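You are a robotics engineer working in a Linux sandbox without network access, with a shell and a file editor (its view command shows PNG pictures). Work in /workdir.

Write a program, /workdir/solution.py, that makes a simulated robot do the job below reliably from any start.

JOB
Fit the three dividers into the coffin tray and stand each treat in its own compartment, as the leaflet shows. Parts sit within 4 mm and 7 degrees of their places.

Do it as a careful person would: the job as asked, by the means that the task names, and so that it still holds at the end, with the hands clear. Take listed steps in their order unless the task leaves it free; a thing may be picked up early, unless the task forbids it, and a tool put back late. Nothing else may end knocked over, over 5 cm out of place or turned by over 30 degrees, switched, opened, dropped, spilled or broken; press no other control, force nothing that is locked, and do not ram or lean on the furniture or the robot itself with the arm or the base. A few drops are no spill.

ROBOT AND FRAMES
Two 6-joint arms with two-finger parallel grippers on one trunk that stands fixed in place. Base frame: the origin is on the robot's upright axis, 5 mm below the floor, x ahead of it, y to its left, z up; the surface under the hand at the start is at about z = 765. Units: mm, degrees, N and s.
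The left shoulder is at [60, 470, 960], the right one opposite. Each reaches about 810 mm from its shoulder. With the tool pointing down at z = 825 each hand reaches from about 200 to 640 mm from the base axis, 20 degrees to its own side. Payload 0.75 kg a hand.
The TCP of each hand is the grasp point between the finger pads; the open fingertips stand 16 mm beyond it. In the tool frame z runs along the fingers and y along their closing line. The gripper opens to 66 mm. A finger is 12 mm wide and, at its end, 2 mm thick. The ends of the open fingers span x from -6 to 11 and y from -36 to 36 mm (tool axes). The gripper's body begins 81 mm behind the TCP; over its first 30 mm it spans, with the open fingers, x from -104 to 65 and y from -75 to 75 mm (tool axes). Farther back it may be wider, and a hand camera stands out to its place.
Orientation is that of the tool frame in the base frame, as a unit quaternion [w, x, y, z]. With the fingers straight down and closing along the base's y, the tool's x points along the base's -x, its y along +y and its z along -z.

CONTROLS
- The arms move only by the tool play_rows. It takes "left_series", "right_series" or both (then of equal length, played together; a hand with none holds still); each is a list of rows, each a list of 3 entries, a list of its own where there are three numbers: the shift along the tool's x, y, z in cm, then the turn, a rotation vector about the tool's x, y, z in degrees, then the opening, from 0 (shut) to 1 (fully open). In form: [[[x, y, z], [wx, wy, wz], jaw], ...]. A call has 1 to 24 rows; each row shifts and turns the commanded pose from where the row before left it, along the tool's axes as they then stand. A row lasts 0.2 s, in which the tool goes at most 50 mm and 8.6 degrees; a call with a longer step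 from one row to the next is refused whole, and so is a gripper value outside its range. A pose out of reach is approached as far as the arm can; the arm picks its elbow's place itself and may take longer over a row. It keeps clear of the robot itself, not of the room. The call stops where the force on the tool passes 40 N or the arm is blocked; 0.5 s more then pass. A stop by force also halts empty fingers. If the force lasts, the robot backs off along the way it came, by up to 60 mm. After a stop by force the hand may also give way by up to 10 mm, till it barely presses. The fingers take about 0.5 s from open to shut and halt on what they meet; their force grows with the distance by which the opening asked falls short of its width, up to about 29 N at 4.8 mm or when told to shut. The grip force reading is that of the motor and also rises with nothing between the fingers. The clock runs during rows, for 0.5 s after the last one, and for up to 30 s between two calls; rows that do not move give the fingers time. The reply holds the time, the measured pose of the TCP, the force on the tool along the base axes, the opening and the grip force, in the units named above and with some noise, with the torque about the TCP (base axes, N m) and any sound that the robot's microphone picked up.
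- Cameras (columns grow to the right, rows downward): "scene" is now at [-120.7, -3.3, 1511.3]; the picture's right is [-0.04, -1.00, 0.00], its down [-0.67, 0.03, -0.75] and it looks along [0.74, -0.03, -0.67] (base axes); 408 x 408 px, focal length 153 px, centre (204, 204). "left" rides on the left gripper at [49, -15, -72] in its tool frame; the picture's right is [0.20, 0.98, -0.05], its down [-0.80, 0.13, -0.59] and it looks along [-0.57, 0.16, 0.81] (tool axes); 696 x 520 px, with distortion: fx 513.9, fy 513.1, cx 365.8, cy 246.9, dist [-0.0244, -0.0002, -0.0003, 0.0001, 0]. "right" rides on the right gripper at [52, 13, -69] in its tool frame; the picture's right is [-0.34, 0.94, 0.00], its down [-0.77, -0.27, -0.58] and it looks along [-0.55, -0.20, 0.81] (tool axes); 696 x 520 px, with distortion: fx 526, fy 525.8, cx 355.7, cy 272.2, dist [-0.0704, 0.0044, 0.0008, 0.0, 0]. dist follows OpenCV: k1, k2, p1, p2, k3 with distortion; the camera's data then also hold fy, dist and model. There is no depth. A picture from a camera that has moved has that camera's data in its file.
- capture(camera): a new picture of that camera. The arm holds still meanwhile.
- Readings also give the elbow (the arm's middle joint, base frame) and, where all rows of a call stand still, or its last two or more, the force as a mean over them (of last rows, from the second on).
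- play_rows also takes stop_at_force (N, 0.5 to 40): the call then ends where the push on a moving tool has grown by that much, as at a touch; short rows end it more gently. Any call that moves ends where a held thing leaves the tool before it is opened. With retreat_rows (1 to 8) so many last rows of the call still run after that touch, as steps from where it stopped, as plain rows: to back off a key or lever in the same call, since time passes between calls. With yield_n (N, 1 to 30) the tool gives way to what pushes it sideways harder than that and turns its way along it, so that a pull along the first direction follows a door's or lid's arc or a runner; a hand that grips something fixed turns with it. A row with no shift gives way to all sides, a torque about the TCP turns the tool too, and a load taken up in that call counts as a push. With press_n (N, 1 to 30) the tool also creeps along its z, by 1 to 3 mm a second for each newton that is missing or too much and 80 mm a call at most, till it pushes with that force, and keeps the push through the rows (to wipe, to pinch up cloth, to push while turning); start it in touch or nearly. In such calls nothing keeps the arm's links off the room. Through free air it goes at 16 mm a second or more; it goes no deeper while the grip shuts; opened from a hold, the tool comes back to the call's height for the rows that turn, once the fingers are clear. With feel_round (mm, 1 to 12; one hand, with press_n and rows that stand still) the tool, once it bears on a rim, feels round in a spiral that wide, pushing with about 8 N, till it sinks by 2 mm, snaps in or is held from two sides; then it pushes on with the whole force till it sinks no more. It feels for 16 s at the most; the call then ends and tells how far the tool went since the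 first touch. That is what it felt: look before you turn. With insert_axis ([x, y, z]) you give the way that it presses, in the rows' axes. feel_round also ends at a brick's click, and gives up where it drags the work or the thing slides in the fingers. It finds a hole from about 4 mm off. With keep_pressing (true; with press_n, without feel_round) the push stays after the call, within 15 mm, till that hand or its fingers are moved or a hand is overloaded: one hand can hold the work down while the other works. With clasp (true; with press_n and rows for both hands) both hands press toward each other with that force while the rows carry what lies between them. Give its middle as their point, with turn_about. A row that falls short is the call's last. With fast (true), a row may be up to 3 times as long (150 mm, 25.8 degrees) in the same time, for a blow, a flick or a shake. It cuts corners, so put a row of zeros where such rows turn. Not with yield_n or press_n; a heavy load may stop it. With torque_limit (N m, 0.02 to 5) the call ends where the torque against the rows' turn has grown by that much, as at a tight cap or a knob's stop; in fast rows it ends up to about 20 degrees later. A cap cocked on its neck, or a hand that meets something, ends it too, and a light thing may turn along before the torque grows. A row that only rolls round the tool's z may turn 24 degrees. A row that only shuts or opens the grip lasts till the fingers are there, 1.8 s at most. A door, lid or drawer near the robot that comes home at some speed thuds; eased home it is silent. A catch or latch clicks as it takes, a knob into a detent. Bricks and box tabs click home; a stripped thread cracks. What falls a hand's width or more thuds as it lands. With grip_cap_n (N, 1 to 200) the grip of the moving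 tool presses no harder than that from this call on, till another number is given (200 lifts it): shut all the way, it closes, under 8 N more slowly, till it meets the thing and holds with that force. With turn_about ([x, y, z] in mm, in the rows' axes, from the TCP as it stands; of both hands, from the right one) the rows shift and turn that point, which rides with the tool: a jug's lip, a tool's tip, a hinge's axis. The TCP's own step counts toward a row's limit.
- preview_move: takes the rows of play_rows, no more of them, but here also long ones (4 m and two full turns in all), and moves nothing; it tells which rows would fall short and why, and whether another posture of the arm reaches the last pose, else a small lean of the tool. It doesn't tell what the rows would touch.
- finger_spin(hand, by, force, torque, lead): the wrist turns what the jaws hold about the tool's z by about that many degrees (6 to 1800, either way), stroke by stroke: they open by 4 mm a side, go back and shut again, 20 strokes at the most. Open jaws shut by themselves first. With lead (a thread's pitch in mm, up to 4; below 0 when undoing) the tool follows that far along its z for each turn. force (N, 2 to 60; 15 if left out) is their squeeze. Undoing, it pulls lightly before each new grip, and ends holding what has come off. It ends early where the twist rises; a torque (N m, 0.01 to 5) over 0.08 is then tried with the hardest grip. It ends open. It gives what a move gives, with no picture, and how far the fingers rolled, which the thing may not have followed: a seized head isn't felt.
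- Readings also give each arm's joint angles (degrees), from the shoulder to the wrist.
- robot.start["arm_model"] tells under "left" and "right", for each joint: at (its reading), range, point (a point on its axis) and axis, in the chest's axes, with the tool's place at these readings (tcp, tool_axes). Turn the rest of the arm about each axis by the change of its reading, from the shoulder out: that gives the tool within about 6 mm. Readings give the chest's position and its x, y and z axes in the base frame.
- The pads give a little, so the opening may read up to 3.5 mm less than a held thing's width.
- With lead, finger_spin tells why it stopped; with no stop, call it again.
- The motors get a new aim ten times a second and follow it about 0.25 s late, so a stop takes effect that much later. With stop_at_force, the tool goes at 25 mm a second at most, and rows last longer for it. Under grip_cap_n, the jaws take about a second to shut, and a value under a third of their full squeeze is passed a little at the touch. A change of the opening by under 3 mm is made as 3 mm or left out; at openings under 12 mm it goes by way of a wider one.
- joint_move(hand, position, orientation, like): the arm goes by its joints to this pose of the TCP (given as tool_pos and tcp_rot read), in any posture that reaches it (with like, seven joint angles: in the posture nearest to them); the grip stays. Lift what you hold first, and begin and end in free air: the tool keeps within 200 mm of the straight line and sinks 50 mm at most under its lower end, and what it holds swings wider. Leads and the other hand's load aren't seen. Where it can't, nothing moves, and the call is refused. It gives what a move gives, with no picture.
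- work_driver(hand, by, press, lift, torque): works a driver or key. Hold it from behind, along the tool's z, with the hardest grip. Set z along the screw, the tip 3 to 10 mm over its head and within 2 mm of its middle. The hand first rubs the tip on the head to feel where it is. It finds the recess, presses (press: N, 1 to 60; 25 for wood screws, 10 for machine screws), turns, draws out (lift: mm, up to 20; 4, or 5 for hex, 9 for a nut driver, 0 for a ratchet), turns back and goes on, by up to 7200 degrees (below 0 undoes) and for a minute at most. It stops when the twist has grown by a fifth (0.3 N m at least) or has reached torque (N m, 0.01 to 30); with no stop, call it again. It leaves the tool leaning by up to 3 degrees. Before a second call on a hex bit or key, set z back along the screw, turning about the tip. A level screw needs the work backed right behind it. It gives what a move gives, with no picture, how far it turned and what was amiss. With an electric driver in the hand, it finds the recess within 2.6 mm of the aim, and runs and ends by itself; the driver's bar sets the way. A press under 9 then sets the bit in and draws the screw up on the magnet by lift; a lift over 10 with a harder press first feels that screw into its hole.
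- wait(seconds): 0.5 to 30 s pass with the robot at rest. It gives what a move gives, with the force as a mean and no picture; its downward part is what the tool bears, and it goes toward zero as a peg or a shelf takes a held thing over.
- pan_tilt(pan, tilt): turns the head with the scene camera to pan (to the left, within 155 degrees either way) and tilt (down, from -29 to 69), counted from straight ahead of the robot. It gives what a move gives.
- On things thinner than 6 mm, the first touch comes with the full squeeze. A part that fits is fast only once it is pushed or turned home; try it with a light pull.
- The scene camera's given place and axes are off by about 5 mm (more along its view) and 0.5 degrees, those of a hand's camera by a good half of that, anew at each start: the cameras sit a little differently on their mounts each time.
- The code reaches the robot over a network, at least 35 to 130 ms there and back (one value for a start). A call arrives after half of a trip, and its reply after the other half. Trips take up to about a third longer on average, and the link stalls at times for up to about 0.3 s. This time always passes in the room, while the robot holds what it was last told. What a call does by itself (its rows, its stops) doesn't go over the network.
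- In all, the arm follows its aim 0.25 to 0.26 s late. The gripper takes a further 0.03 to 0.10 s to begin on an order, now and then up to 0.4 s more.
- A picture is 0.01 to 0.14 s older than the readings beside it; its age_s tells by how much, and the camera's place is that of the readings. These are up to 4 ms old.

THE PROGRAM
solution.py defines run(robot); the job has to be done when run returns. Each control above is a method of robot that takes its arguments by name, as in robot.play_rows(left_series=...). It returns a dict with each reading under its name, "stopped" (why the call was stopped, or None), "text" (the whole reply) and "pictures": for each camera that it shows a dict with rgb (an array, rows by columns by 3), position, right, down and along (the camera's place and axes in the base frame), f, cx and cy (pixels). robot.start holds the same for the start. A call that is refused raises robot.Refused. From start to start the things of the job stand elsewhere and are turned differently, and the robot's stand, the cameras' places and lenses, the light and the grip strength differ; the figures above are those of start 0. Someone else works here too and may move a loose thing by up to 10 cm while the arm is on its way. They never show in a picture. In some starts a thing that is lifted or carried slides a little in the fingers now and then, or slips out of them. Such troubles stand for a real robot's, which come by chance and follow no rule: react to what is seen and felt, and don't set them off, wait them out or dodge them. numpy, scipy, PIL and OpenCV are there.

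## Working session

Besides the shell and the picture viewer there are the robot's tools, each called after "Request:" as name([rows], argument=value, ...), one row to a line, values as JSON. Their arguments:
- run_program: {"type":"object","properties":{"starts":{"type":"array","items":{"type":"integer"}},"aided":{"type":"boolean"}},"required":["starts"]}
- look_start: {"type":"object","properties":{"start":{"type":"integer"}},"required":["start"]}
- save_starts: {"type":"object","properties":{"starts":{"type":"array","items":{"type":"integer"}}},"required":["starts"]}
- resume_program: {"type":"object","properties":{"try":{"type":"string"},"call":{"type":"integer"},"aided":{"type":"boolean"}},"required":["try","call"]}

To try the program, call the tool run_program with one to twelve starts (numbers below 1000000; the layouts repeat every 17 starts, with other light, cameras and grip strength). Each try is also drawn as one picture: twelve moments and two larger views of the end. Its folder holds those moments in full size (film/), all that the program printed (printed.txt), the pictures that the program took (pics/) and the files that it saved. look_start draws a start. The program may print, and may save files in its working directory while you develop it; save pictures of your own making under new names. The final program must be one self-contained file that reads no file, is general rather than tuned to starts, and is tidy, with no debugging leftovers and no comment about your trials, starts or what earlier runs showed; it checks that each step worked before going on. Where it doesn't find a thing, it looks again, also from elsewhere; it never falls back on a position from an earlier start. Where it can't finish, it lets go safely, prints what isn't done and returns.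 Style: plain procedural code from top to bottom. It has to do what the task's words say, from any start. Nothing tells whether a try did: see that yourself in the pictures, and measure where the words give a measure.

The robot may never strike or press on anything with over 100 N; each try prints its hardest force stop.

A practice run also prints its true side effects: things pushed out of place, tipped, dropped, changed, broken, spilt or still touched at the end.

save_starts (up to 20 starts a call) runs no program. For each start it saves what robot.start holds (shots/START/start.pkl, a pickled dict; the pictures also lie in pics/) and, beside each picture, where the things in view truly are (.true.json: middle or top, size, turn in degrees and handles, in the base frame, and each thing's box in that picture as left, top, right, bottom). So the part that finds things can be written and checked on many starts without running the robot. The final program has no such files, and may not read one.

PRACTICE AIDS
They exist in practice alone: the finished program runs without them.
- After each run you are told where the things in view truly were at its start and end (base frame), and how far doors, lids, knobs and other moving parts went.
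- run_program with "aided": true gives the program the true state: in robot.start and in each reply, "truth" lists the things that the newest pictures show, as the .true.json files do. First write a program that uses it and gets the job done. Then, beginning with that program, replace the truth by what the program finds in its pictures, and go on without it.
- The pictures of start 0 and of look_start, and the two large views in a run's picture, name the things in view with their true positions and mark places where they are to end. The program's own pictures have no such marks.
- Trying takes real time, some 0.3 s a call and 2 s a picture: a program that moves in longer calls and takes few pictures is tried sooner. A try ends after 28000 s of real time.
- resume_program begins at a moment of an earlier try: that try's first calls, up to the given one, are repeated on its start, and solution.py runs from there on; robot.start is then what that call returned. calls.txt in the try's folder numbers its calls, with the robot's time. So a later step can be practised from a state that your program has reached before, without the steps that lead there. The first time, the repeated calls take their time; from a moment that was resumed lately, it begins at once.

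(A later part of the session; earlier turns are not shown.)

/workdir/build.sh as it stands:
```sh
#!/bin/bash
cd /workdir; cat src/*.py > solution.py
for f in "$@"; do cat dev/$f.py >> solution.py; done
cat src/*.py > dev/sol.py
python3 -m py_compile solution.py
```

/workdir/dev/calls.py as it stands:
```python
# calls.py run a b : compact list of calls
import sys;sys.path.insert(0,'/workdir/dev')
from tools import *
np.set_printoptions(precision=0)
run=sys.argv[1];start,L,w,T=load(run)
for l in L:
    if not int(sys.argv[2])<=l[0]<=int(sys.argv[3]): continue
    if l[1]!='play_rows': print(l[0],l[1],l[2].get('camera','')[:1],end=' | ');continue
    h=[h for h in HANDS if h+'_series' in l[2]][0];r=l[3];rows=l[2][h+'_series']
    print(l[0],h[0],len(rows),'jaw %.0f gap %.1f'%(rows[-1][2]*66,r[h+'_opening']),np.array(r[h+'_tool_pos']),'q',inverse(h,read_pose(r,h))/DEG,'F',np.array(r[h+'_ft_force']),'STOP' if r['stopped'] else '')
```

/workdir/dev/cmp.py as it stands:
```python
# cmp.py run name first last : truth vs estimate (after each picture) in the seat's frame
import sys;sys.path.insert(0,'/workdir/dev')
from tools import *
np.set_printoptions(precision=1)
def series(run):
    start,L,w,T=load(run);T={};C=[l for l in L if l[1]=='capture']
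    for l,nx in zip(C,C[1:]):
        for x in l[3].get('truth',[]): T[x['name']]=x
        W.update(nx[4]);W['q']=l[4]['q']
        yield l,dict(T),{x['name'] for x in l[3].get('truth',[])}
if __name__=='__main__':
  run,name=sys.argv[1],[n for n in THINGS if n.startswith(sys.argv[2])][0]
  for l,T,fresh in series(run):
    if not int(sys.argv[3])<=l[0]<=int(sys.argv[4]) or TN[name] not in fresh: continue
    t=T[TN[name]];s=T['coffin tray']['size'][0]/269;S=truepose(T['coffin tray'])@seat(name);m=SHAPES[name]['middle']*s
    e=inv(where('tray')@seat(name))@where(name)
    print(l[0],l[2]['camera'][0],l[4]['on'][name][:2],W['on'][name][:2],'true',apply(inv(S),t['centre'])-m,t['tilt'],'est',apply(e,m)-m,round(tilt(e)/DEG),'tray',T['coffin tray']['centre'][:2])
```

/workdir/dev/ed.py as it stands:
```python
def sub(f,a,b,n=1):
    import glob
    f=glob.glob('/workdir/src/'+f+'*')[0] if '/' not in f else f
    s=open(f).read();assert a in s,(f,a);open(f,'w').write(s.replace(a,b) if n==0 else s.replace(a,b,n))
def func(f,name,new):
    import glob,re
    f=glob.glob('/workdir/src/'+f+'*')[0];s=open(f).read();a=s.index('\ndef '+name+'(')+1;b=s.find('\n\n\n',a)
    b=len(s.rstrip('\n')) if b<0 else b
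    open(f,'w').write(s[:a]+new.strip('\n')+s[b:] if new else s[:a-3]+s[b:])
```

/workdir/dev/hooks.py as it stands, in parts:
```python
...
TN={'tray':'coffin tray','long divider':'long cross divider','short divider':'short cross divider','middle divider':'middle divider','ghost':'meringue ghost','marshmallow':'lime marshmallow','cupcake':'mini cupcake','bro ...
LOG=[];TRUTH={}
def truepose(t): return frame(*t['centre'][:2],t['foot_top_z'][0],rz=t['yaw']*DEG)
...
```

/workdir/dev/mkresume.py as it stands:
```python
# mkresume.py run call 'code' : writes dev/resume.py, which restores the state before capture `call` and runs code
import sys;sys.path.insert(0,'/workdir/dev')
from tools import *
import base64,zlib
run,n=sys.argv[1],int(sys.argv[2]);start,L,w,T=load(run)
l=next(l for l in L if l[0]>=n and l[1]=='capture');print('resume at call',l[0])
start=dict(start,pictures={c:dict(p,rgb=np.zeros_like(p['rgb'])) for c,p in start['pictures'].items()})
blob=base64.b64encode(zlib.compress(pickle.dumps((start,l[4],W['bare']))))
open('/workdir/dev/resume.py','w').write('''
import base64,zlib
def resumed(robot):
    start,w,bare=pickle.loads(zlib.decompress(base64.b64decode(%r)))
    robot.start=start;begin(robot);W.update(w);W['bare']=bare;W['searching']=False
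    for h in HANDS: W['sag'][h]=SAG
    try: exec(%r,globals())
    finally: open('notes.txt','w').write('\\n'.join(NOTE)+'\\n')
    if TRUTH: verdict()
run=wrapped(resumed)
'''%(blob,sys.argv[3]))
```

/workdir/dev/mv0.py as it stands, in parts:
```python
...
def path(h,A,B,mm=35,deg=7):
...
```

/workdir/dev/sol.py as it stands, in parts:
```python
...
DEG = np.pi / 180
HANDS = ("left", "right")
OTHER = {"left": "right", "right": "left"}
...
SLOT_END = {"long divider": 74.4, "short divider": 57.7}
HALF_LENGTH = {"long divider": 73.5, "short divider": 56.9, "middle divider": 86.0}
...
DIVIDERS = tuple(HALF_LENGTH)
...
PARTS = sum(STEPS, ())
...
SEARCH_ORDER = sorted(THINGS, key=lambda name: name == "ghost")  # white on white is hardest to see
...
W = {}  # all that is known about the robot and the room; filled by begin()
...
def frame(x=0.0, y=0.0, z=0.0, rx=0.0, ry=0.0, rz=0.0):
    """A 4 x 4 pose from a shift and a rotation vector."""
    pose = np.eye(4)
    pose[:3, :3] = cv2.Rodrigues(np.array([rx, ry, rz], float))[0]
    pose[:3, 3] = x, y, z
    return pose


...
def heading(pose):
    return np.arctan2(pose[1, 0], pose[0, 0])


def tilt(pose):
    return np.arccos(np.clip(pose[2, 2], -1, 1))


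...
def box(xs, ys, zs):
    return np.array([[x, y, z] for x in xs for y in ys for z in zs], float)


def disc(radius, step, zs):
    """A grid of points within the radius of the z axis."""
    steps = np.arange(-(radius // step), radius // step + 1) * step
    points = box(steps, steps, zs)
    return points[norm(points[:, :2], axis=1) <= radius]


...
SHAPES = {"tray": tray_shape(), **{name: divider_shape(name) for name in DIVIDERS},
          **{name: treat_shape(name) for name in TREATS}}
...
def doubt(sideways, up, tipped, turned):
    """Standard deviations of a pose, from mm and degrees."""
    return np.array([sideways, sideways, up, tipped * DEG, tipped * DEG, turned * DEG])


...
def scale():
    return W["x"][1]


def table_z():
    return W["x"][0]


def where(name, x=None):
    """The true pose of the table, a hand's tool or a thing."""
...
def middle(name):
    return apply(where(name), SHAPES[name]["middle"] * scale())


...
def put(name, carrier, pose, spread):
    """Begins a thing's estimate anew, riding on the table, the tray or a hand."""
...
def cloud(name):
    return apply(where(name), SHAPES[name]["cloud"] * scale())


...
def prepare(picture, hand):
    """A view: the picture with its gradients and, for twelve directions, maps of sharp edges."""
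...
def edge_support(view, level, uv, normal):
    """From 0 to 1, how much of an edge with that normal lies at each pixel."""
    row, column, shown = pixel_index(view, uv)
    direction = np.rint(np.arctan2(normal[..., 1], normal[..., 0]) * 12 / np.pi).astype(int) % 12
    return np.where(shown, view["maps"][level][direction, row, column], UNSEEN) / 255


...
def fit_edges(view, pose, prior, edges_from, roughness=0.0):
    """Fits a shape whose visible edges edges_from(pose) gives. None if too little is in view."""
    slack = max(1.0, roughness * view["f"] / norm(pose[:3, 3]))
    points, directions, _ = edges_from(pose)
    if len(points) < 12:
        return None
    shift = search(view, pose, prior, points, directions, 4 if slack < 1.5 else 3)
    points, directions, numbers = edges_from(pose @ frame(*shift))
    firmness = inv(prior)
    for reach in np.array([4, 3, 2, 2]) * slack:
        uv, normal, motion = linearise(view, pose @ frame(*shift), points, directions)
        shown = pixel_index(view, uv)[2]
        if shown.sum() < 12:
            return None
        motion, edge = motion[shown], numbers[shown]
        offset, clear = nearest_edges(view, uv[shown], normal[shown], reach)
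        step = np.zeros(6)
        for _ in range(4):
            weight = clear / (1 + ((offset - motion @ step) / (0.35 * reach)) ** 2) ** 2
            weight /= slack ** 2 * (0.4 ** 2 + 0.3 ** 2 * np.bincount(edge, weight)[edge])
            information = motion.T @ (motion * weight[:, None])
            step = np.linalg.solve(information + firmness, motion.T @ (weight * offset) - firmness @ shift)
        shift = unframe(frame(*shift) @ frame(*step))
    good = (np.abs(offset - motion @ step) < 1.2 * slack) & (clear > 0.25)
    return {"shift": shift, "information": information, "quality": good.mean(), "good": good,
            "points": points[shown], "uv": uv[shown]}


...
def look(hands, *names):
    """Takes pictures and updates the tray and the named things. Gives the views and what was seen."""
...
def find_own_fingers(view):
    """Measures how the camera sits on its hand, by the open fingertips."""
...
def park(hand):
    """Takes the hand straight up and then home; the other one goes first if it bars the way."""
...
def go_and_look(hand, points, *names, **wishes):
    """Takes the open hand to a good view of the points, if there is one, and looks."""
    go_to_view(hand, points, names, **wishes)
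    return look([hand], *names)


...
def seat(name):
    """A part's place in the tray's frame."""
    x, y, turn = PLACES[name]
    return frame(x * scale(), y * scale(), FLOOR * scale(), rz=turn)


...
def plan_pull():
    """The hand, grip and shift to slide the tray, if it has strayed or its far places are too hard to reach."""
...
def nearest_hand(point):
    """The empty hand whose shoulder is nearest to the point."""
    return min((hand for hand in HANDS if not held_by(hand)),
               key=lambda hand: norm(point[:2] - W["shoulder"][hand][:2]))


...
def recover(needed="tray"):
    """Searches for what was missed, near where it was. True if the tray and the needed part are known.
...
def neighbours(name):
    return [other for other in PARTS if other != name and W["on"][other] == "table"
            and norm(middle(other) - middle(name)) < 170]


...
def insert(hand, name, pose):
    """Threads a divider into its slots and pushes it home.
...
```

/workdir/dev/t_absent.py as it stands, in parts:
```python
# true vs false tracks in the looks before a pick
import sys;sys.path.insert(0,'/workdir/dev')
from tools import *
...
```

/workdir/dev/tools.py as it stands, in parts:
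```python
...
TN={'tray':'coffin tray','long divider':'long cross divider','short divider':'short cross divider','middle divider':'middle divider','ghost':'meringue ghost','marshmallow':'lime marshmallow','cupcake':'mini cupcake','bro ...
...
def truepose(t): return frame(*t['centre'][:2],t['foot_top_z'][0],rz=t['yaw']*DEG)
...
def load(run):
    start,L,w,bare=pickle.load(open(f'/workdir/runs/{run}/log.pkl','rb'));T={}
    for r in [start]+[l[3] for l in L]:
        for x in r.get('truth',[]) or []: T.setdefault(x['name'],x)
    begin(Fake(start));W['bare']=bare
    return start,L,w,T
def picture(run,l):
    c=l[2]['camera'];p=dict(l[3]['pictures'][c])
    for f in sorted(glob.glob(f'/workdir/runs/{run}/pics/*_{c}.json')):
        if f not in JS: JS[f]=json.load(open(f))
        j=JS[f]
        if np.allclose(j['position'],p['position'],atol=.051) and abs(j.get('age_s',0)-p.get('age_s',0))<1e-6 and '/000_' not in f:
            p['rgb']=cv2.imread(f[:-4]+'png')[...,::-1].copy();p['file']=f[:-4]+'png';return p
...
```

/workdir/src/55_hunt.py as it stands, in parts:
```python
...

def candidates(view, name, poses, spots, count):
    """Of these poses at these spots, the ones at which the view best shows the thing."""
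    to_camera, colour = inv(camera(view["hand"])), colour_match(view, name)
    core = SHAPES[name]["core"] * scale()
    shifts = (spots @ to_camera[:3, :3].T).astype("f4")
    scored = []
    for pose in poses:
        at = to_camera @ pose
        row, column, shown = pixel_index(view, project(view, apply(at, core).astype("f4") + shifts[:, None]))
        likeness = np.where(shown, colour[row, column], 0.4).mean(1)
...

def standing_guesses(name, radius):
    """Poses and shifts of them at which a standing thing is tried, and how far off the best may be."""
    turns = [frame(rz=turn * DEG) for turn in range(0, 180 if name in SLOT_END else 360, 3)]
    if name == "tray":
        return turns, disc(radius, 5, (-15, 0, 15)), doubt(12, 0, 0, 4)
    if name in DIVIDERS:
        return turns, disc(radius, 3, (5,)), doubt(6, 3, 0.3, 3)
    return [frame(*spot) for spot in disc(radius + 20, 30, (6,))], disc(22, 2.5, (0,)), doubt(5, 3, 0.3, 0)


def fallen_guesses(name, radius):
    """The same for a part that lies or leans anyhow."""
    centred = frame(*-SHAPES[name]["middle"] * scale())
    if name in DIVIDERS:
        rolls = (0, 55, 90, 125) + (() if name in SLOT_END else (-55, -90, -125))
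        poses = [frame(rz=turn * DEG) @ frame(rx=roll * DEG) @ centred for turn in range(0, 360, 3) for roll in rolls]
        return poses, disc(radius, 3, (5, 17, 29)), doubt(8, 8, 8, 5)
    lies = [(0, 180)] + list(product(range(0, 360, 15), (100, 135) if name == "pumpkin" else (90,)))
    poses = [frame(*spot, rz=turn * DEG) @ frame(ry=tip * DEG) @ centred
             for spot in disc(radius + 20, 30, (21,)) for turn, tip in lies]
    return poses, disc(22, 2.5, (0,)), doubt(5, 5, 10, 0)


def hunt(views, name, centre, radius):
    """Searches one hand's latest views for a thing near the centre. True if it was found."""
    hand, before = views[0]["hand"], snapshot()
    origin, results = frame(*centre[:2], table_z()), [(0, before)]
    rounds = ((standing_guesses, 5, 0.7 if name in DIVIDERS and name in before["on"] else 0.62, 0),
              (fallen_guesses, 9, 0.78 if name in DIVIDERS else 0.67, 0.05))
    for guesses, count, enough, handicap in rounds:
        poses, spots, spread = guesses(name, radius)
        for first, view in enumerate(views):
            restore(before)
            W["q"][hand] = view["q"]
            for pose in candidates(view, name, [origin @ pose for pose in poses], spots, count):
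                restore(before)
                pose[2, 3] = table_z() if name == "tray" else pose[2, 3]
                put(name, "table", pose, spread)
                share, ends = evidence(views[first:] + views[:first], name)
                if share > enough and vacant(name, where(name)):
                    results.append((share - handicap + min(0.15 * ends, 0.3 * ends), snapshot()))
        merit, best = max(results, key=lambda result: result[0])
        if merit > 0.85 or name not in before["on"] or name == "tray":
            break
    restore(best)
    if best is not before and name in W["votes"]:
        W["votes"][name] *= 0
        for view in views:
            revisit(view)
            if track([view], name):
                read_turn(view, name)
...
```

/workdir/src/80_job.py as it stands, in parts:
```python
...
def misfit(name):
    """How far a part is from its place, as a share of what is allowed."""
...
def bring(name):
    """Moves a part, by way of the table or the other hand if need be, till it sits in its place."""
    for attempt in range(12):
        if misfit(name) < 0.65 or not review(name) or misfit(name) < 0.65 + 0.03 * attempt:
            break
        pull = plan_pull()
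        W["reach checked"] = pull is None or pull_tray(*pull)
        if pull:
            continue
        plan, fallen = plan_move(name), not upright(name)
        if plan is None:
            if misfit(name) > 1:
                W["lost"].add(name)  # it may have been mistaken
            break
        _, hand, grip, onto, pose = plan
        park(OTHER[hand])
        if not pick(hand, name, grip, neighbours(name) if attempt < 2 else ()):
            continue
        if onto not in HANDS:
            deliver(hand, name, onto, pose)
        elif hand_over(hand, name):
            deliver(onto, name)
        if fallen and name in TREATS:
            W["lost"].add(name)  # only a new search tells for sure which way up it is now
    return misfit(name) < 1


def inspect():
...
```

View /workdir/v/a.png

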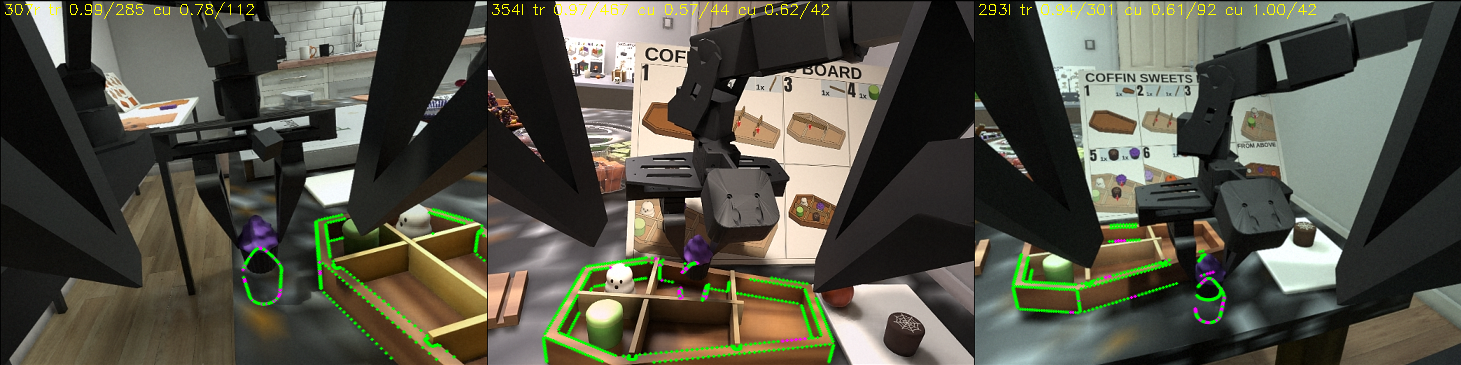

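```bash
cd /workdir && cat > /tmp/e.py <<'EOF'
import sys;sys.path.insert(0,'/workdir/dev')
from ed import *
sub('40','''    good = (np.abs(offset - motion @ step) < 1.2 * slack) & (clear > 0.25)
''','''    more_than_grain = edge_support(view, 2, uv, normal)[shown].mean() > 0.42
    good = (np.abs(offset - motion @ step) < 1.2 * slack) & (clear > 0.25) & more_than_grain
''')
EOF
cat > /tmp/f.py <<'EOF'
import sys,os;sys.path.insert(0,'/workdir/dev')
from tools import *
r=[]
for run in sorted(os.listdir('/workdir/runs')):
    if run[:3] in('013','015','017','025'):
        load(run);r+=[(run[-2:]+h[0],find_own_fingers(prepare(W['lens'][h],h))) for h in HANDS]
print(len(r),[a for a,b in r if not b])
EOF
python3 /tmp/f.py; python3 /tmp/e.py && ./build.sh hooks trace && python3 /tmp/f.py
(OMP_NUM_THREADS=1 python3 dev/t_absent.py /tmp/a.pkl 025_start{69,70,71,72,73,74} & OMP_NUM_THREADS=1 python3 dev/t_absent.py /tmp/b.pkl 025_start{75,76,77,78,79,80}; wait) 2>&1 | tail; python3 - <<'EOF'
import pickle,numpy as np
o=pickle.load(open('/tmp/a.pkl','rb'))+pickle.load(open('/tmp/b.pkl','rb'))
for n in sorted({x[2] for x in o}):
    print(n[:5],[[sum(x[4] is v for x in o if x[2]==n and x[3]==f) for v in (True,None,False)] for f in (False,True)])
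EOF
```

```text
82 []
82 []
brown [[32, 0, 0], [1, 7, 24]]
cupca [[32, 0, 0], [2, 11, 23]]
ghost [[34, 0, 0], [0, 6, 28]]
long  [[26, 0, 0], [7, 2, 17]]
marsh [[28, 0, 0], [0, 10, 20]]
middl [[35, 1, 0], [7, 2, 27]]
pumpk [[28, 0, 0], [2, 3, 23]]
short [[34, 0, 0], [8, 0, 26]]
```

```bash
cd /workdir && python3 dev/mkresume.py 016_start54 61 "survey=lambda:True;begin=lambda r:0;real_run(W['robot'])" && ./build.sh hooks trace resume && sed -n 55,64p runs/016_start54/calls.txt | cut -c1-150; head -30 runs/024_start54/printed.txt
```

```text
resume at call 61
55 111.4 s capture
56 115.2 s play_rows
57 116.2 s play_rows
58 116.3 s capture
59 120.3 s play_rows
60 121.5 s play_rows
61 121.6 s capture
62 123.9 s play_rows
63 124.9 s play_rows
64 125.0 s capture
10-10 hunt tra 0
10-10 hunt lon 0
13-13 NOPLAN long divider
108-108 NOPLAN long divider
Not in place: long divider, middle divider, ghost, marshmallow, cupcake, brownie, pumpkin
VERDICT FAIL lon 141.0/40/110 sho 0.6/0/0 mid 198.1/112/0 gho 330.7/50/0 mar 405.6/0/0 cup 282.8/0/0 bro 361.6/0/0 pum 198.1/0/0
cpu 50 calls 110
```

Request:
resume_program(try="016_start54", call=61, aided=true)

```text
start 54: the program ran to its end; ended at 939 s after 458 calls; force stops 0; side effects: none; picture: runs/026_start54/film.png
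truly, at the start (base frame, mm): coffin tray middle [460.0, -126.0, 780.0], turned -95.0 degrees; long cross divider middle [624.0, 35.0, 784.0], turned 150.0 degrees; short cross divider middle [663.0, 133.0, 778.0], turned 149.0 degrees; middle divider middle [645.0, 71.0, 784.0], turned 150.0 degrees; meringue ghost middle [530.0, -330.0, 796.0], turned -145.0 degrees; lime marshmallow middle [535.0, -393.0, 789.0], turned -179.0 degrees; mini cupcake middle [462.0, -359.0, 795.0], turned 137.0 degrees; cobweb brownie middle [376.0, -429.0, 786.0], turned 123.0 degrees; pumpkin cake middle [399.0, -350.0, 791.0], turned -114.0 degrees; white serving slab middle [459.0, -385.0, 767.0], turned -82.0 degrees; pizza box lid middle [664.0, 449.0, 801.0], turned to -0.0 degrees (shut 0.0, open 125.0); pizza box middle [647.0, 451.0, 783.0], turned 82.0 degrees; sweets board leaflet middle [714.0, -315.0, 893.0], turned -96.0 degrees
truly, at the end (base frame, mm): coffin tray middle [480.0, -80.0, 780.0], turned -94.0 degrees; long cross divider middle [483.0, -29.0, 787.0], turned -4.0 degrees; short cross divider middle [477.0, -120.0, 787.0], turned -4.0 degrees; middle divider middle [482.0, -45.0, 787.0], turned -94.0 degrees; meringue ghost middle [516.0, 3.0, 797.0], turned -95.0 degrees; lime marshmallow middle [458.0, 7.0, 790.0], turned -93.0 degrees; mini cupcake middle [511.0, -78.0, 796.0], turned 43.0 degrees; cobweb brownie middle [452.0, -72.0, 787.0], turned -46.0 degrees; pumpkin cake middle [474.0, -165.0, 792.0], turned 153.0 degrees; white serving slab middle [459.0, -385.0, 767.0], turned -82.0 degrees; pizza box lid middle [664.0, 449.0, 801.0], turned to -0.0 degrees (shut 0.0, open 125.0); pizza box middle [647.0, 451.0, 783.0], turned 82.0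 degrees
truly, parts that move: pizza box lid turns from 0 (shut) to 125 (open) degrees: -0 at the start, -0 to -0 on the way, -0 at the end; straw box flap turns from 0 (shut) to 88 (open) degrees: 0 at the start, 0 to 0 on the way, 0 at the end
10-10 hunt tra 0
20-20 hunt lon 110
23-23 lon 11.4 l u-53 lean89 right
23-35 PICK FAILED lon
38-38 lon 13.8 l u-53 lean89 right
51-66 hand_over True
66-66 other dest tray
404-410 bro>tray 0.66
All dividers and treats are in place.
VERDICT OK lon 0.9/0/0 sho 0.3/0/0 mid 0.9/0/0 gho 1.2/0/0 mar 2.0/0/0 cup 0.8/0/0 bro 2.4/0/0 pum 1.0/0/0
cpu 107 calls 458
```

```bash
cd /workdir && python3 dev/mkresume.py 025_start79 366 "W['lost']=set(PARTS);print([(n[:3],bring(n),round(misfit(n),2)) for n in PARTS]);[park(h) for h in HANDS]" && ./build.sh hooks trace resume
```

```text
resume at call 366
```

Request:
resume_program(try="025_start79", call=366, aided=true)

```text
start 79: the program ran to its end; ended at 2415 s after 1199 calls; force stops 0; side effects: coffin spine is still touched; picture: runs/027_start79/film.png
truly, at the start (base frame, mm): coffin tray middle [368.0, 14.0, 773.0], turned -99.0 degrees; long cross divider middle [416.0, -269.0, 777.0], turned -165.0 degrees; short cross divider middle [394.0, -188.0, 777.0], turned -165.0 degrees; middle divider middle [405.0, -229.0, 777.0], turned -165.0 degrees; meringue ghost middle [570.0, 349.0, 790.0], turned -16.0 degrees; lime marshmallow middle [560.0, 261.0, 783.0], turned -151.0 degrees; mini cupcake middle [526.0, 191.0, 789.0], turned 23.0 degrees; cobweb brownie middle [486.0, 231.0, 780.0], turned -46.0 degrees; pumpkin cake middle [644.0, 308.0, 785.0], turned 131.0 degrees; white serving slab middle [558.0, 275.0, 761.0], turned -42.0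 degrees; divider holder middle [405.0, -229.0, 763.0], turned -75.0 degrees; sweets board leaflet middle [655.0, -103.0, 881.0], turned -88.0 degrees; black flask middle [702.0, 389.0, 870.0], turned 63.0 degrees; blueberry middle [784.0, 208.0, 817.0], turned -48.0 degrees; blueberry middle [787.0, 195.0, 817.0], turned -81.0 degrees; strawberry middle [803.0, 262.0, 827.0], turned -10.0 degrees
truly, at the end (base frame, mm): coffin tray middle [339.0, 73.0, 773.0], turned -85.0 degrees; long cross divider middle [335.0, 125.0, 780.0], turned -175.0 degrees; short cross divider middle [365.0, 14.0, 784.0], turned 177.0 degrees; middle divider middle [477.0, 1.0, 813.0], turned 105.0 degrees; meringue ghost middle [362.0, 161.0, 790.0], turned -85.0 degrees; lime marshmallow middle [303.0, 156.0, 783.0], turned 140.0 degrees; mini cupcake middle [370.0, 80.0, 789.0], turned 105.0 degrees; cobweb brownie middle [309.0, 75.0, 780.0], turned -115.0 degrees; pumpkin cake middle [344.0, -22.0, 785.0], turned 90.0 degrees; divider holder middle [405.0, -229.0, 763.0], turned -75.0 degrees; sweets board leaflet middle [655.0, -103.0, 881.0], turned -88.0 degrees; white serving slab middle [558.0, 275.0, 761.0], turned -42.0 degrees; cantaloupe chunk middle [798.0, 228.0, 800.0], turned -12.0 degrees; cantaloupe chunk middle [801.0, 224.0, 773.0], turned -7.0 degrees; strawberry middle [803.0, 262.0, 827.0], turned -10.0 degrees; blueberry middle [820.0, 254.0, 817.0], turned -29.0 degrees
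truly, parts that move: pizza box lid turns from 0 (shut) to 125 (open) degrees: -0 at the start, -0 to -0 on the way, -0 at the end; straw box flap turns from 0 (shut) to 88 (open) degrees: 0 at the start, 0 to 0 on the way, 0 at the end
11-11 hunt lon 6
11-11 hunt sho 0
11-11 hunt mid 20
11-11 hunt mar 0
11-11 hunt cup 0
11-11 hunt bro 0
11-11 hunt pum 0
11-11 hunt gho 0
#123 STOP  [': the arm would meet the other arm; short by 3.0 mm and 1.0 degrees)']
74-123 INSERT FAILED mid
125-125 other dest table
167-216 INSERT FAILED mid
218-218 other dest table
258-277 INSERT FAILED mid
279-279 other dest table
318-372 INSERT FAILED mid
374-374 other dest table
412-481 INSERT FAILED mid
483-483 other dest table
521-607 INSERT FAILED mid
609-609 other dest table
651-723 INSERT FAILED mid
725-725 other dest table
768-860 INSERT FAILED mid
862-862 other dest table
905-945 INSERT FAILED mid
947-947 other dest table
976-976 pull r [ 19.4 -15.5]
1012-1086 INSERT FAILED mid
1088-1088 other dest table
1133-1191 INSERT FAILED mid
1193-1193 other dest table
Traceback (most recent call last):
  File "solution.py", line 2087, in go
    try: main(spy)
         ~~~~^^^^^
  File "solution.py", line 2141, in resumed
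    try: exec("W['lost']=set(PARTS);print([(n[:3],bring(n),round(misfit(n),2)) for n in PARTS]);[park(h) for h in HANDS]",globals())
         ~~~~^^^^^^^^^^^^^^^^^^^^^^^^^^^^^^^^^^^^^^^^^^^^^^^^^^^^^^^^^^^^^^^^^^^^^^^^^^^^^^^^^^^^^^^^^^^^^^^^^^^^^^^^^^^^^^^^^^^^^^^
  File "<string>", line 1, in <module>
  File "solution.py", line 2012, in bring
    deliver(hand, name, onto, pose)
    ~~~~~~~^^^^^^^^^^^^^^^^^^^^^^^^
  File "solution.py", line 1957, in deliver
    watch(hand, name)
    ~~~~~^^^^^^^^^^^^
  File "solution.py", line 1835, in watch
    return bool(look((OTHER[hand], hand), name)[1][name])
                ~~~~^^^^^^^^^^^^^^^^^^^^^^^^^^^
  File "solution.py", line 750, in look
    views = [take(hand) for hand in hands]
             ~~~~^^^^^^
  File "solution.py", line 743, in take
    picture = W["robot"].capture(camera=hand)["pictures"][hand]
              ~~~~~~~~~~~~~~~~~~^^^^^^^^^^^^^
  File "solution.py", line 2073, in f
    assert s.n<1200,'too long'
           ^^^^^^^^
AssertionError: too long

cpu 228 calls 1200
```

```bash
cd /workdir && python3 - <<'EOF'
import sys;sys.path.insert(0,'/workdir/dev')
from tools import *
np.set_printoptions(precision=0)
start,L,w,T=load('027_start79');T={};last={}
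for l in L:
    if l[1]!='capture': continue
    for x in l[3].get('truth',[]): T[x['name']]=x
    if l[0]>330 or 'coffin tray' not in T: continue
    for n in ('long divider','short divider'):
        if TN[n] not in {x['name'] for x in l[3]['truth']}: continue
        t=T[TN[n]];r=inv(truepose(T['coffin tray']))@truepose(t);v=np.r_[r[:3,3],heading(r)/DEG,t['tilt']]
        if n not in last or abs(v-last[n]).max()>2.5: last[n]=v;print(l[0],n[:3],v,T['coffin tray']['centre'][:2],[s for s in l[3]['stack'] if s in('thread','insert','pick','deliver','review','recover')][:2])
EOF
python3 dev/show.py 027_start79 mid .55 4 14 17 19 28 75 90 110 122
```

```text
5 lon [-52.   0.   9. -90.   0.] [370.0, 20.0] ['recover', 'review']
5 sho [ 41.   0.   9. -90.   0.] [370.0, 20.0] ['recover', 'review']
28 lon [-53.   6.  53. -90.   1.] [370.0, 19.0] ['deliver']
32 lon [-53.  -0.  38. -90.  10.] [370.0, 19.0] ['thread', 'insert']
37 lon [-53.  -1.  33. -90.   9.] [370.0, 19.0] ['thread', 'insert']
40 lon [-50.   0.  30. -90.  10.] [370.0, 18.0] ['thread', 'insert']
44 lon [-52.  -1.  19. -90.   0.] [370.0, 18.0] ['insert', 'deliver']
47 lon [-53.  -1.   9. -90.   0.] [369.0, 19.0] ['insert', 'deliver']
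73 lon [-50.   5.   9. -91.  10.] [368.0, 21.0] ['deliver']
73 sho [ 42.   5.   9. -92.  14.] [368.0, 21.0] ['deliver']
113 lon [-52.   2.  20. -90.   6.] [370.0, 19.0] ['thread', 'insert']
113 sho [ 40.   3.  17. -90.   9.] [370.0, 19.0] ['thread', 'insert']
118 lon [-52.   2.   9. -90.  10.] [371.0, 18.0] ['thread', 'insert']
118 sho [ 40.   2.   9. -90.  13.] [371.0, 18.0] ['thread', 'insert']
132 lon [-51.  -0.   9. -90.   0.] [371.0, 17.0] ['deliver']
222 sho [ 49.   4.   9. -98.  14.] [367.0, 1.0] ['deliver']
273 sho [ 48.   1.   9. -98.  14.] [366.0, 0.0] ['thread', 'insert']
276 sho [  49.    2.   10. -100.   18.] [364.0, -6.0] ['thread', 'insert']
283 sho [  50.    2.    9. -103.   22.] [364.0, -7.0] ['deliver']
321 sho [  50.    2.    9. -105.   29.] [364.0, -7.0] ['thread', 'insert']
328 sho [  49.    3.    9. -114.   93.] [364.0, -7.0] ['thread', 'insert']
```

View /workdir/v/a.png

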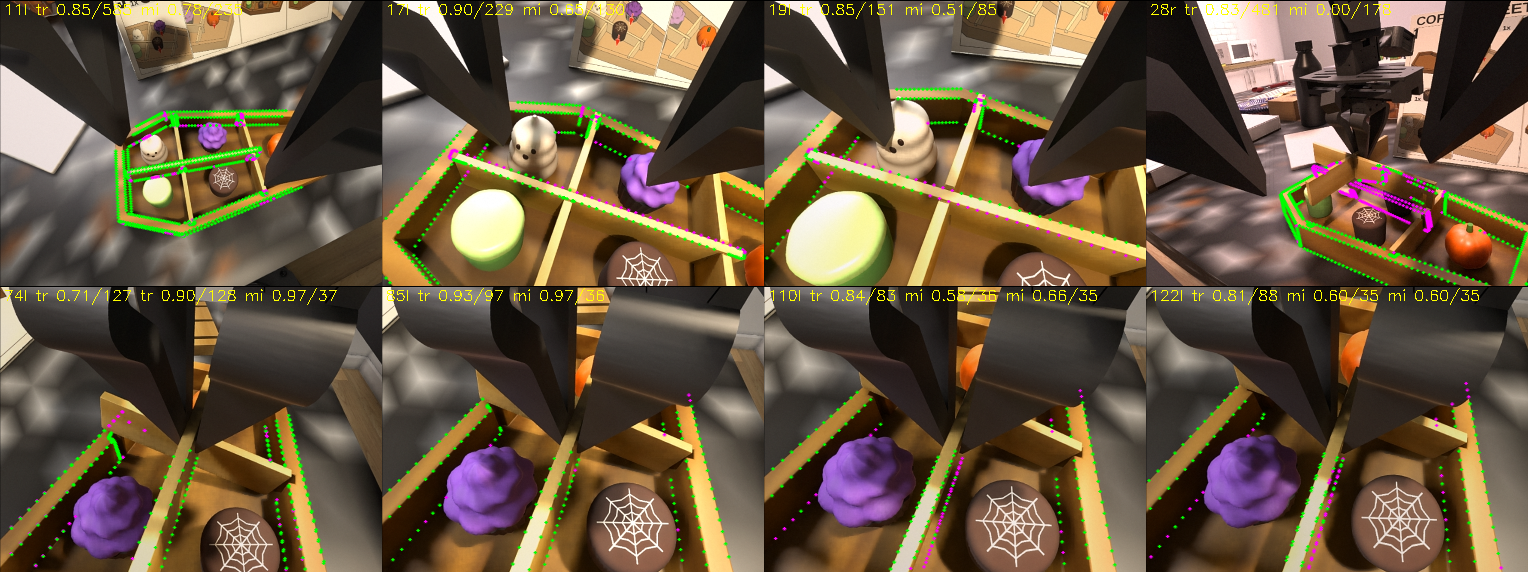

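```bash
cd /workdir && cp -r src bak/src_027 && cat > /tmp/e.py <<'EOF'
import sys;sys.path.insert(0,'/workdir/dev')
from ed import *
func('55','standing_guesses','''
def slot_guesses(name):
    """Poses and shifts of them at which a divider is tried in its slots, and how far off the best may be."""
    poses = [where("tray") @ seat(name) @ frame(z=abs(cocked) * HALF_LENGTH[name], ry=cocked)
             for cocked in np.arange(-15, 16, 5) * DEG]
    return poses, box((0,), (0,), (0, 6, 12)), np.array([1.5, 0.6, 3, DEG, 3 * DEG, 0.3 * DEG])


def standing_guesses(name, origin, radius):
    """The same for a thing that stands somewhere round the origin."""
    turns = [origin @ frame(rz=turn * DEG) for turn in range(0, 180 if name in SLOT_END else 360, 3)]
    if name == "tray":
        return turns, disc(radius, 5, (-15, 0, 15)), doubt(12, 0, 0, 4)
    if name in DIVIDERS:
        return turns, disc(radius, 3, (5,)), doubt(6, 3, 0.3, 3)
    return [origin @ frame(*spot) for spot in disc(radius + 20, 30, (6,))], disc(22, 2.5, (0,)), doubt(5, 3, 0.3, 0)
''')
func('55','fallen_guesses','''
def fallen_guesses(name, origin, radius):
    """The same for a part that lies or leans anyhow."""
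    centred = frame(*-SHAPES[name]["middle"] * scale())
    if name in DIVIDERS:
        rolls = (0, 55, 90, 125) + (() if name in SLOT_END else (-55, -90, -125))
        poses = [origin @ frame(rz=turn * DEG) @ frame(rx=roll * DEG) @ centred
                 for turn in range(0, 360, 3) for roll in rolls]
        return poses, disc(radius, 3, (5, 17, 29)), doubt(8, 8, 8, 5)
    lies = [(0, 180)] + list(product(range(0, 360, 15), (100, 135) if name == "pumpkin" else (90,)))
    poses = [origin @ frame(*spot, rz=turn * DEG) @ frame(ry=tip * DEG) @ centred
             for spot in disc(radius + 20, 30, (21,)) for turn, tip in lies]
    return poses, disc(22, 2.5, (0,)), doubt(5, 5, 10, 0)


def guess_rounds(name, centre, radius):
    """The rounds of a search: guesses, the share of edges that has to show, and a bonus on that share."""
    origin, missed = frame(*centre[:2], table_z()), name in W["lost"] and name in PARTS
    rounds = [(standing_guesses(name, origin, radius), 0.7 if missed and name in DIVIDERS else 0.62, 0)]
    if missed:
        rounds.append((fallen_guesses(name, origin, radius), 0.78 if name in DIVIDERS else 0.67, -0.05))
    if missed and name in DIVIDERS and W["on"][name] == "tray":
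        rounds.insert(0, (slot_guesses(name), 0.62, 0.15))
    return rounds
''')
sub('55','''    origin, results = frame(*centre[:2], table_z()), [(0, before)]
    rounds = ((standing_guesses, 5, 0.7 if name in DIVIDERS and name in before["on"] else 0.62, 0),
              (fallen_guesses, 9, 0.78 if name in DIVIDERS else 0.67, 0.05))
    for guesses, count, enough, handicap in rounds:
        poses, spots, spread = guesses(name, radius)
''','''    results = [(0, before)]
    for (poses, spots, spread), enough, bonus in guess_rounds(name, centre, radius):
''')
sub('55','candidates(view, name, [origin @ pose for pose in poses], spots, count):','candidates(view, name, poses, spots, 9 if name in before["on"] else 5):')
sub('55','share - handicap + min','share + bonus + min')
sub('55','''        if merit > 0.85 or name not in before["on"] or name == "tray":''','''        if merit > 0.85:''')
sub('55','''def candidates(view, name, poses, spots, count):
    """Of these poses at these spots,''','''def candidates(view, name, poses, spots, count):
    """Of these poses at these spots,''')
sub('80','''    for attempt in range(12):
        if misfit(name) < 0.65 or''','''    for attempt in range(12):
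        covered = W["on"]["middle divider"] == "tray"  # then the cross dividers can't be lifted alone
        if name == "middle divider" and not covered and not all(bring(cross) for cross in SLOT_END):
            break
        if misfit(name) < 0.65 or''')
sub('80','''        pull = plan_pull()
''','''        if name in SLOT_END and covered:
            break
        pull = plan_pull()
''')
sub('80','''            W["lost"].add(name)  # only a new search tells for sure which way up it is now
''','''            W["lost"].add(name)  # only a new search tells for sure which way up it is now
        if name == "middle divider" and (covered or onto == "tray") and W["on"][name] != "tray":
            W["lost"].update(SLOT_END)  # it may have taken them along
''')
EOF
python3 /tmp/e.py && ./build.sh hooks trace && sed -n '/^def bring/,/^def inspect/p' src/80_job.py && sed -n '/^def hunt/,$p' src/55_hunt.py && cat > /tmp/h.py <<'EOF'
import sys;sys.path.insert(0,'/workdir/dev')
from tools import *
R=[];oe=sol.evidence
def ev(v,n):
    m=oe(v,n);R.append((round(m[0],2),round(tilt(where(n))/DEG)));return m
sol.evidence=ev
run='027_start79';start,L,w,T=load(run);ls=[l for l in L if l[1]=='capture' and l[0]<=11][-3:];W.update(ls[0][4]);h=ls[0][2]['camera'];views=[]
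for l in ls:
    p=picture(run,l);W['robot'].capture=lambda camera:{'pictures':{h:p}};views+=look([h])[0]
for n in SEARCH_ORDER[1:]:
    R.clear();print(n,hunt(views,n,middle('long divider'),125),'%.2f'%misfit(n),len(R),sorted(R)[::-1][:4])
EOF
python3 /tmp/h.py 2>&1 | sed 's/np.float64//g'
```

```text
def bring(name):
    """Moves a part, by way of the table or the other hand if need be, till it sits in its place."""
    for attempt in range(12):
        covered = W["on"]["middle divider"] == "tray"  # then the cross dividers can't be lifted alone
        if name == "middle divider" and not covered and not all(bring(cross) for cross in SLOT_END):
            break
        if misfit(name) < 0.65 or not review(name) or misfit(name) < 0.65 + 0.03 * attempt:
            break
        if name in SLOT_END and covered:
            break
        pull = plan_pull()
        W["reach checked"] = pull is None or pull_tray(*pull)
        if pull:
            continue
        plan, fallen = plan_move(name), not upright(name)
        if plan is None:
            if misfit(name) > 1:
                W["lost"].add(name)  # it may have been mistaken
            break
        _, hand, grip, onto, pose = plan
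        park(OTHER[hand])
        if not pick(hand, name, grip, neighbours(name) if attempt < 2 else ()):
            continue
        if onto not in HANDS:
            deliver(hand, name, onto, pose)
        elif hand_over(hand, name):
            deliver(onto, name)
        if fallen and name in TREATS:
            W["lost"].add(name)  # only a new search tells for sure which way up it is now
        if name == "middle divider" and (covered or onto == "tray") and W["on"][name] != "tray":
            W["lost"].update(SLOT_END)  # it may have taken them along
    return misfit(name) < 1


def inspect():
def hunt(views, name, centre, radius):
    """Searches one hand's latest views for a thing near the centre. True if it was found."""
    hand, before = views[0]["hand"], snapshot()
    results = [(0, before)]
    for (poses, spots, spread), enough, bonus in guess_rounds(name, centre, radius):
        for first, view in enumerate(views):
            restore(before)
            W["q"][hand] = view["q"]
            for pose in candidates(view, name, poses, spots, 9 if name in before["on"] else 5):
                restore(before)
                pose[2, 3] = table_z() if name == "tray" else pose[2, 3]
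                put(name, "table", pose, spread)
                share, ends = evidence(views[first:] + views[:first], name)
                if share > enough and vacant(name, where(name)):
                    results.append((share + bonus + min(0.15 * ends, 0.3 * ends), snapshot()))
        merit, best = max(results, key=lambda result: result[0])
        if merit > 0.85:
            break
    restore(best)
    if best is not before and name in W["votes"]:
        W["votes"][name] *= 0
        for view in views:
            revisit(view)
            if track([view], name):
                read_turn(view, name)
    note_joints(hand, forward(hand, before["q"][hand]))
    if best is not before:
        W["lost"].discard(name)
        if name in PARTS and over_tray(middle(name)[None]):
            put(name, "tray", where(name), doubt(1.5, 1.5, 2, 2 * (name in DIVIDERS)))
    return best is not before
long divider True 1.26 20 [((0.81), 6), ((0.79), 5), ((0.77), 1), ((0.74), 7)]
short divider True 1.86 20 [((0.73), 2), ((0.72), 2), ((0.7), 2), ((0.69), 3)]
middle divider True 0.50 17 [((0.73), 2), ((0.73), 1), ((0.73), 1), ((0.73), 1)]
marshmallow True 0.68 22 [((0.88), 0), ((0.88), 0), ((0.88), 0), ((0.88), 0)]
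cupcake True 1.37 27 [((0.9), 0), ((0.9), 0), ((0.9), 0), ((0.89), 0)]
brownie True 0.62 27 [((0.84), 0), ((0.83), 0), ((0.83), 0), ((0.83), 0)]
pumpkin True 0.64 27 [((0.83), 0), ((0.82), 0), ((0.82), 0), ((0.82), 0)]
ghost True 0.22 27 [((0.88), 0), ((0.88), 0), ((0.88), 0), ((0.88), 0)]
```

```bash
cd /workdir && cp bak/src_027/55_hunt.py src/55_hunt.py && cat > /tmp/e.py <<'EOF'
import sys;sys.path.insert(0,'/workdir/dev')
from ed import *
func('75','review','''
def find_in_slots(name):
    """Looks with one hand, then with the other, whether a divider is in its slots, if only raised or cocked."""
    for hand in HANDS:
        put(name, "tray", where("tray") @ seat(name), np.array([2, 0.3, 8, 0.4 * DEG, 8 * DEG, 0.2 * DEG]))
        park(OTHER[hand])
        if go_and_look(hand, cloud(name), name)[1][name]:
            break


def review(name):
    """Looks over a part and its neighbours, and finds again what has been moved."""
    for divider in DIVIDERS:
        if divider in W["lost"] and W["on"][divider] == "tray":
            find_in_slots(divider)
    if not recover(name):
        return False
    group, hand = [name] + neighbours(name), nearest_hand(middle(name))
    park(OTHER[hand])
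    go_and_look(hand, np.vstack([cloud(each)[::4] for each in group]), *group)
    return recover(name)
''')
EOF
python3 /tmp/e.py && python3 dev/mkresume.py 025_start79 366 "W['lost']=set(PARTS);print([(n[:3],bring(n),round(misfit(n),2)) for n in PARTS]);[park(h) for h in HANDS]" && sed -i "s/assert s.n<1200/assert s.n<LIMIT/; s/^LOG=\[\];TRUTH={}/LOG=[];TRUTH={};LIMIT=1200/" dev/hooks.py && echo "LIMIT=300" >> dev/resume.py && ./build.sh hooks trace resume; grep -n "more_than_grain" src/40_vision.py | head -2
```

```text
resume at call 366
132:    more_than_grain = edge_support(view, 2, uv, normal)[shown].mean() > 0.42
133:    good = (np.abs(offset - motion @ step) < 1.2 * slack) & (clear > 0.25) & more_than_grain
```

Request:
resume_program(try="025_start79", call=366, aided=true)

```text
start 79: the program ran to its end; ended at 818 s after 111 calls; force stops 0; side effects: none; picture: runs/028_start79/film.png
truly, at the start (base frame, mm): coffin tray middle [368.0, 14.0, 773.0], turned -99.0 degrees; long cross divider middle [416.0, -269.0, 777.0], turned -165.0 degrees; short cross divider middle [394.0, -188.0, 777.0], turned -165.0 degrees; middle divider middle [405.0, -229.0, 777.0], turned -165.0 degrees; meringue ghost middle [570.0, 349.0, 790.0], turned -16.0 degrees; lime marshmallow middle [560.0, 261.0, 783.0], turned -151.0 degrees; mini cupcake middle [526.0, 191.0, 789.0], turned 23.0 degrees; cobweb brownie middle [486.0, 231.0, 780.0], turned -46.0 degrees; pumpkin cake middle [644.0, 308.0, 785.0], turned 131.0 degrees; white serving slab middle [558.0, 275.0, 761.0], turned -42.0 degrees; divider holder middle [405.0, -229.0, 763.0], turned -75.0 degrees; sweets board leaflet middle [655.0, -103.0, 881.0], turned -88.0 degrees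; black flask middle [702.0, 389.0, 870.0], turned 63.0 degrees; blueberry middle [784.0, 208.0, 817.0], turned -48.0 degrees; blueberry middle [787.0, 195.0, 817.0], turned -81.0 degrees; strawberry middle [803.0, 262.0, 827.0], turned -10.0 degrees
truly, at the end (base frame, mm): coffin tray middle [370.0, 20.0, 773.0], turned -100.0 degrees; long cross divider middle [379.0, 71.0, 780.0], turned 170.0 degrees; short cross divider middle [363.0, -20.0, 780.0], turned 170.0 degrees; middle divider middle [375.0, 56.0, 780.0], turned -100.0 degrees; meringue ghost middle [414.0, 100.0, 790.0], turned -99.0 degrees; lime marshmallow middle [356.0, 110.0, 783.0], turned 125.0 degrees; mini cupcake middle [402.0, 20.0, 789.0], turned 81.0 degrees; cobweb brownie middle [341.0, 30.0, 780.0], turned -130.0 degrees; pumpkin cake middle [355.0, -65.0, 785.0], turned 77.0 degrees; pizza box lid middle [448.0, 633.0, 794.0], turned to -0.0 degrees (shut 0.0, open 125.0); pizza box middle [432.0, 632.0, 776.0], turned 93.0 degrees; divider holder middle [405.0, -229.0, 763.0], turned -75.0 degrees; white serving slab middle [558.0, 275.0, 761.0], turned -42.0 degrees; flask cap middle [702.0, 389.0, 977.0], turned 63.0 degrees
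truly, parts that move: pizza box lid turns from 0 (shut) to 125 (open) degrees: -0 at the start, -0 to -0 on the way, -0 at the end
20-20 hunt mar 0
20-20 hunt cup 0
20-20 hunt bro 0
20-20 hunt gho 0
30-30 hunt pum 0
68-74 cup>tray 1.05
[('lon', np.True_, np.float64(0.14)), ('sho', np.True_, np.float64(0.19)), ('mid', np.True_, np.float64(0.21)), ('gho', np.True_, np.float64(0.22)), ('mar', np.True_, np.float64(0.62)), ('cup', np.True_, np.float64(0.22)), ('bro', np.True_, np.float64(0.31)), ('pum', np.True_, np.float64(0.53))]
VERDICT OK lon 0.4/0/0 sho 0.4/0/0 mid 1.4/0/0 gho 0.7/1/0 mar 0.9/0/0 cup 0.9/0/0 bro 0.6/0/0 pum 1.5/0/0
cpu 47 calls 111
```

```bash
cd /workdir && python3 dev/cmp.py 028_start79 cup 28 111 | cut -c1-75; python3 dev/calls.py 027_start79 138 150 | cut -c1-50; sed -n '505,516p' runs/027_start79/calls.txt
```

```text
30 r tr tr true [-0.6  0.7  0.3] 0 est [-1.8 -1.2  3.9] 0 tray [370.0, 20.0
33 s tr tr true [-0.6  0.7  0.3] 0 est [-1.8 -1.2  3.9] 0 tray [370.0, 20.0
36 l tr tr true [-0.6  0.7  0.3] 0 est [-1.8 -1.3  3.9] 0 tray [370.0, 20.0
39 l tr tr true [-0.6  0.7  0.3] 0 est [-1.8 -1.2  3.9] 0 tray [370.0, 20.0
42 l tr tr true [-0.6  0.7  0.3] 0 est [-2.1 -1.9  4.4] 2 tray [370.0, 20.0
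45 l tr tr true [-0.6  0.7  0.3] 0 est [-1.2 -0.6  2.9] 1 tray [370.0, 20.0
47 l tr le true [-0.6  0.7  0.3] 0 est [-2.7 -5.3 31.4] 1 tray [370.0, 20.0
57 r le le true [ 1.3  1.1 39.3] 1 est [ 0.4 -0.6 41.8] 0 tray [370.0, 20.0
58 l le le true [ 1.3  1.1 39.3] 1 est [ 1.   0.3 39.6] 1 tray [370.0, 20.0
61 r le le true [0.4 0.9 5.3] 2 est [0.4 0.4 5.9] 0 tray [370.0, 20.0]
62 l le tr true [0.4 0.9 5.3] 2 est [0.8 0.8 0. ] 0 tray [370.0, 20.0]
73 r tr tr true [2.  3.2 0.3] 0 est [0.8 0.8 0. ] 0 tray [370.0, 20.0]
74 l tr tr true [2.  3.2 0.3] 0 est [2.2 3.6 0.3] 0 tray [370.0, 20.0]
78 l tr tr true [2.  3.2 0.3] 0 est [2.3 3.4 0.5] 0 tray [370.0, 20.0]
82 l tr tr true [2.  3.2 0.3] 0 est [2.3 3.3 0.7] 0 tray [370.0, 20.0]
84 l tr le true [2.  3.2 0.3] 0 est [ 4.9  1.3 39.5] 1 tray [370.0, 20.0]
93 r le le true [ 0.2  1.9 42.3] 0 est [ 0.   1.1 42.4] 0 tray [370.0, 20.0
94 l le le true [ 0.2  1.9 42.3] 0 est [ 0.3  0.8 42.1] 1 tray [370.0, 20.0
98 r le le true [0.4 0.9 4.3] 1 est [0.3 0.2 4.6] 0 tray [370.0, 20.0]
99 l le tr true [0.4 0.9 4.3] 1 est [0.1 0.4 0. ] 0 tray [370.0, 20.0]
106 r tr tr true [-0.6  0.7  0.3] 0 est [0.1 0.4 0. ] 0 tray [370.0, 20.0]
107 l tr tr true [-0.6  0.7  0.3] 0 est [-0.4  0.5  0.6] 0 tray [370.0, 20.
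138 capture r | 139 capture l | 140 l 2 jaw 0 gap 
141 l 4 jaw 0 gap 4.0 [272.  44. 783.] q [ -63.   
142 l 3 jaw 0 gap 4.0 [272.  44. 783.] q [ -63.   
143 l 3 jaw 19 gap 19.0 [272.  44. 783.] q [ -63. 
144 l 14 jaw 19 gap 19.0 [271.  53. 853.] q [ -63.
145 l 2 jaw 66 gap 66.0 [271.  53. 854.] q [ -63. 
146 capture r | 147 capture l | 148 l 21 jaw 66 ga
149 r 13 jaw 66 gap 66.0 [231. -51. 890.] q [66. 2
150 r 2 jaw 66 gap 66.0 [231. -51. 890.] q [66. 25
505 846.2 s capture
506 847.4 s play_rows
507 848.8 s play_rows
508 850.0 s play_rows
509 851.4 s play_rows
510 854.8 s play_rows
511 856.2 s play_rows
512 856.3 s capture
513 856.5 s capture
514 861.6 s play_rows
515 865.0 s play_rows
516 866.0 s play_rows
```

```bash
cd /workdir && python3 dev/mkresume.py 027_start79 146 "W['lost']|=set(SLOT_END);print(bring('middle divider'),inspect());[park(h) for h in HANDS]" && echo "LIMIT=400" >> dev/resume.py && ./build.sh hooks trace resume
```

```text
resume at call 146
```

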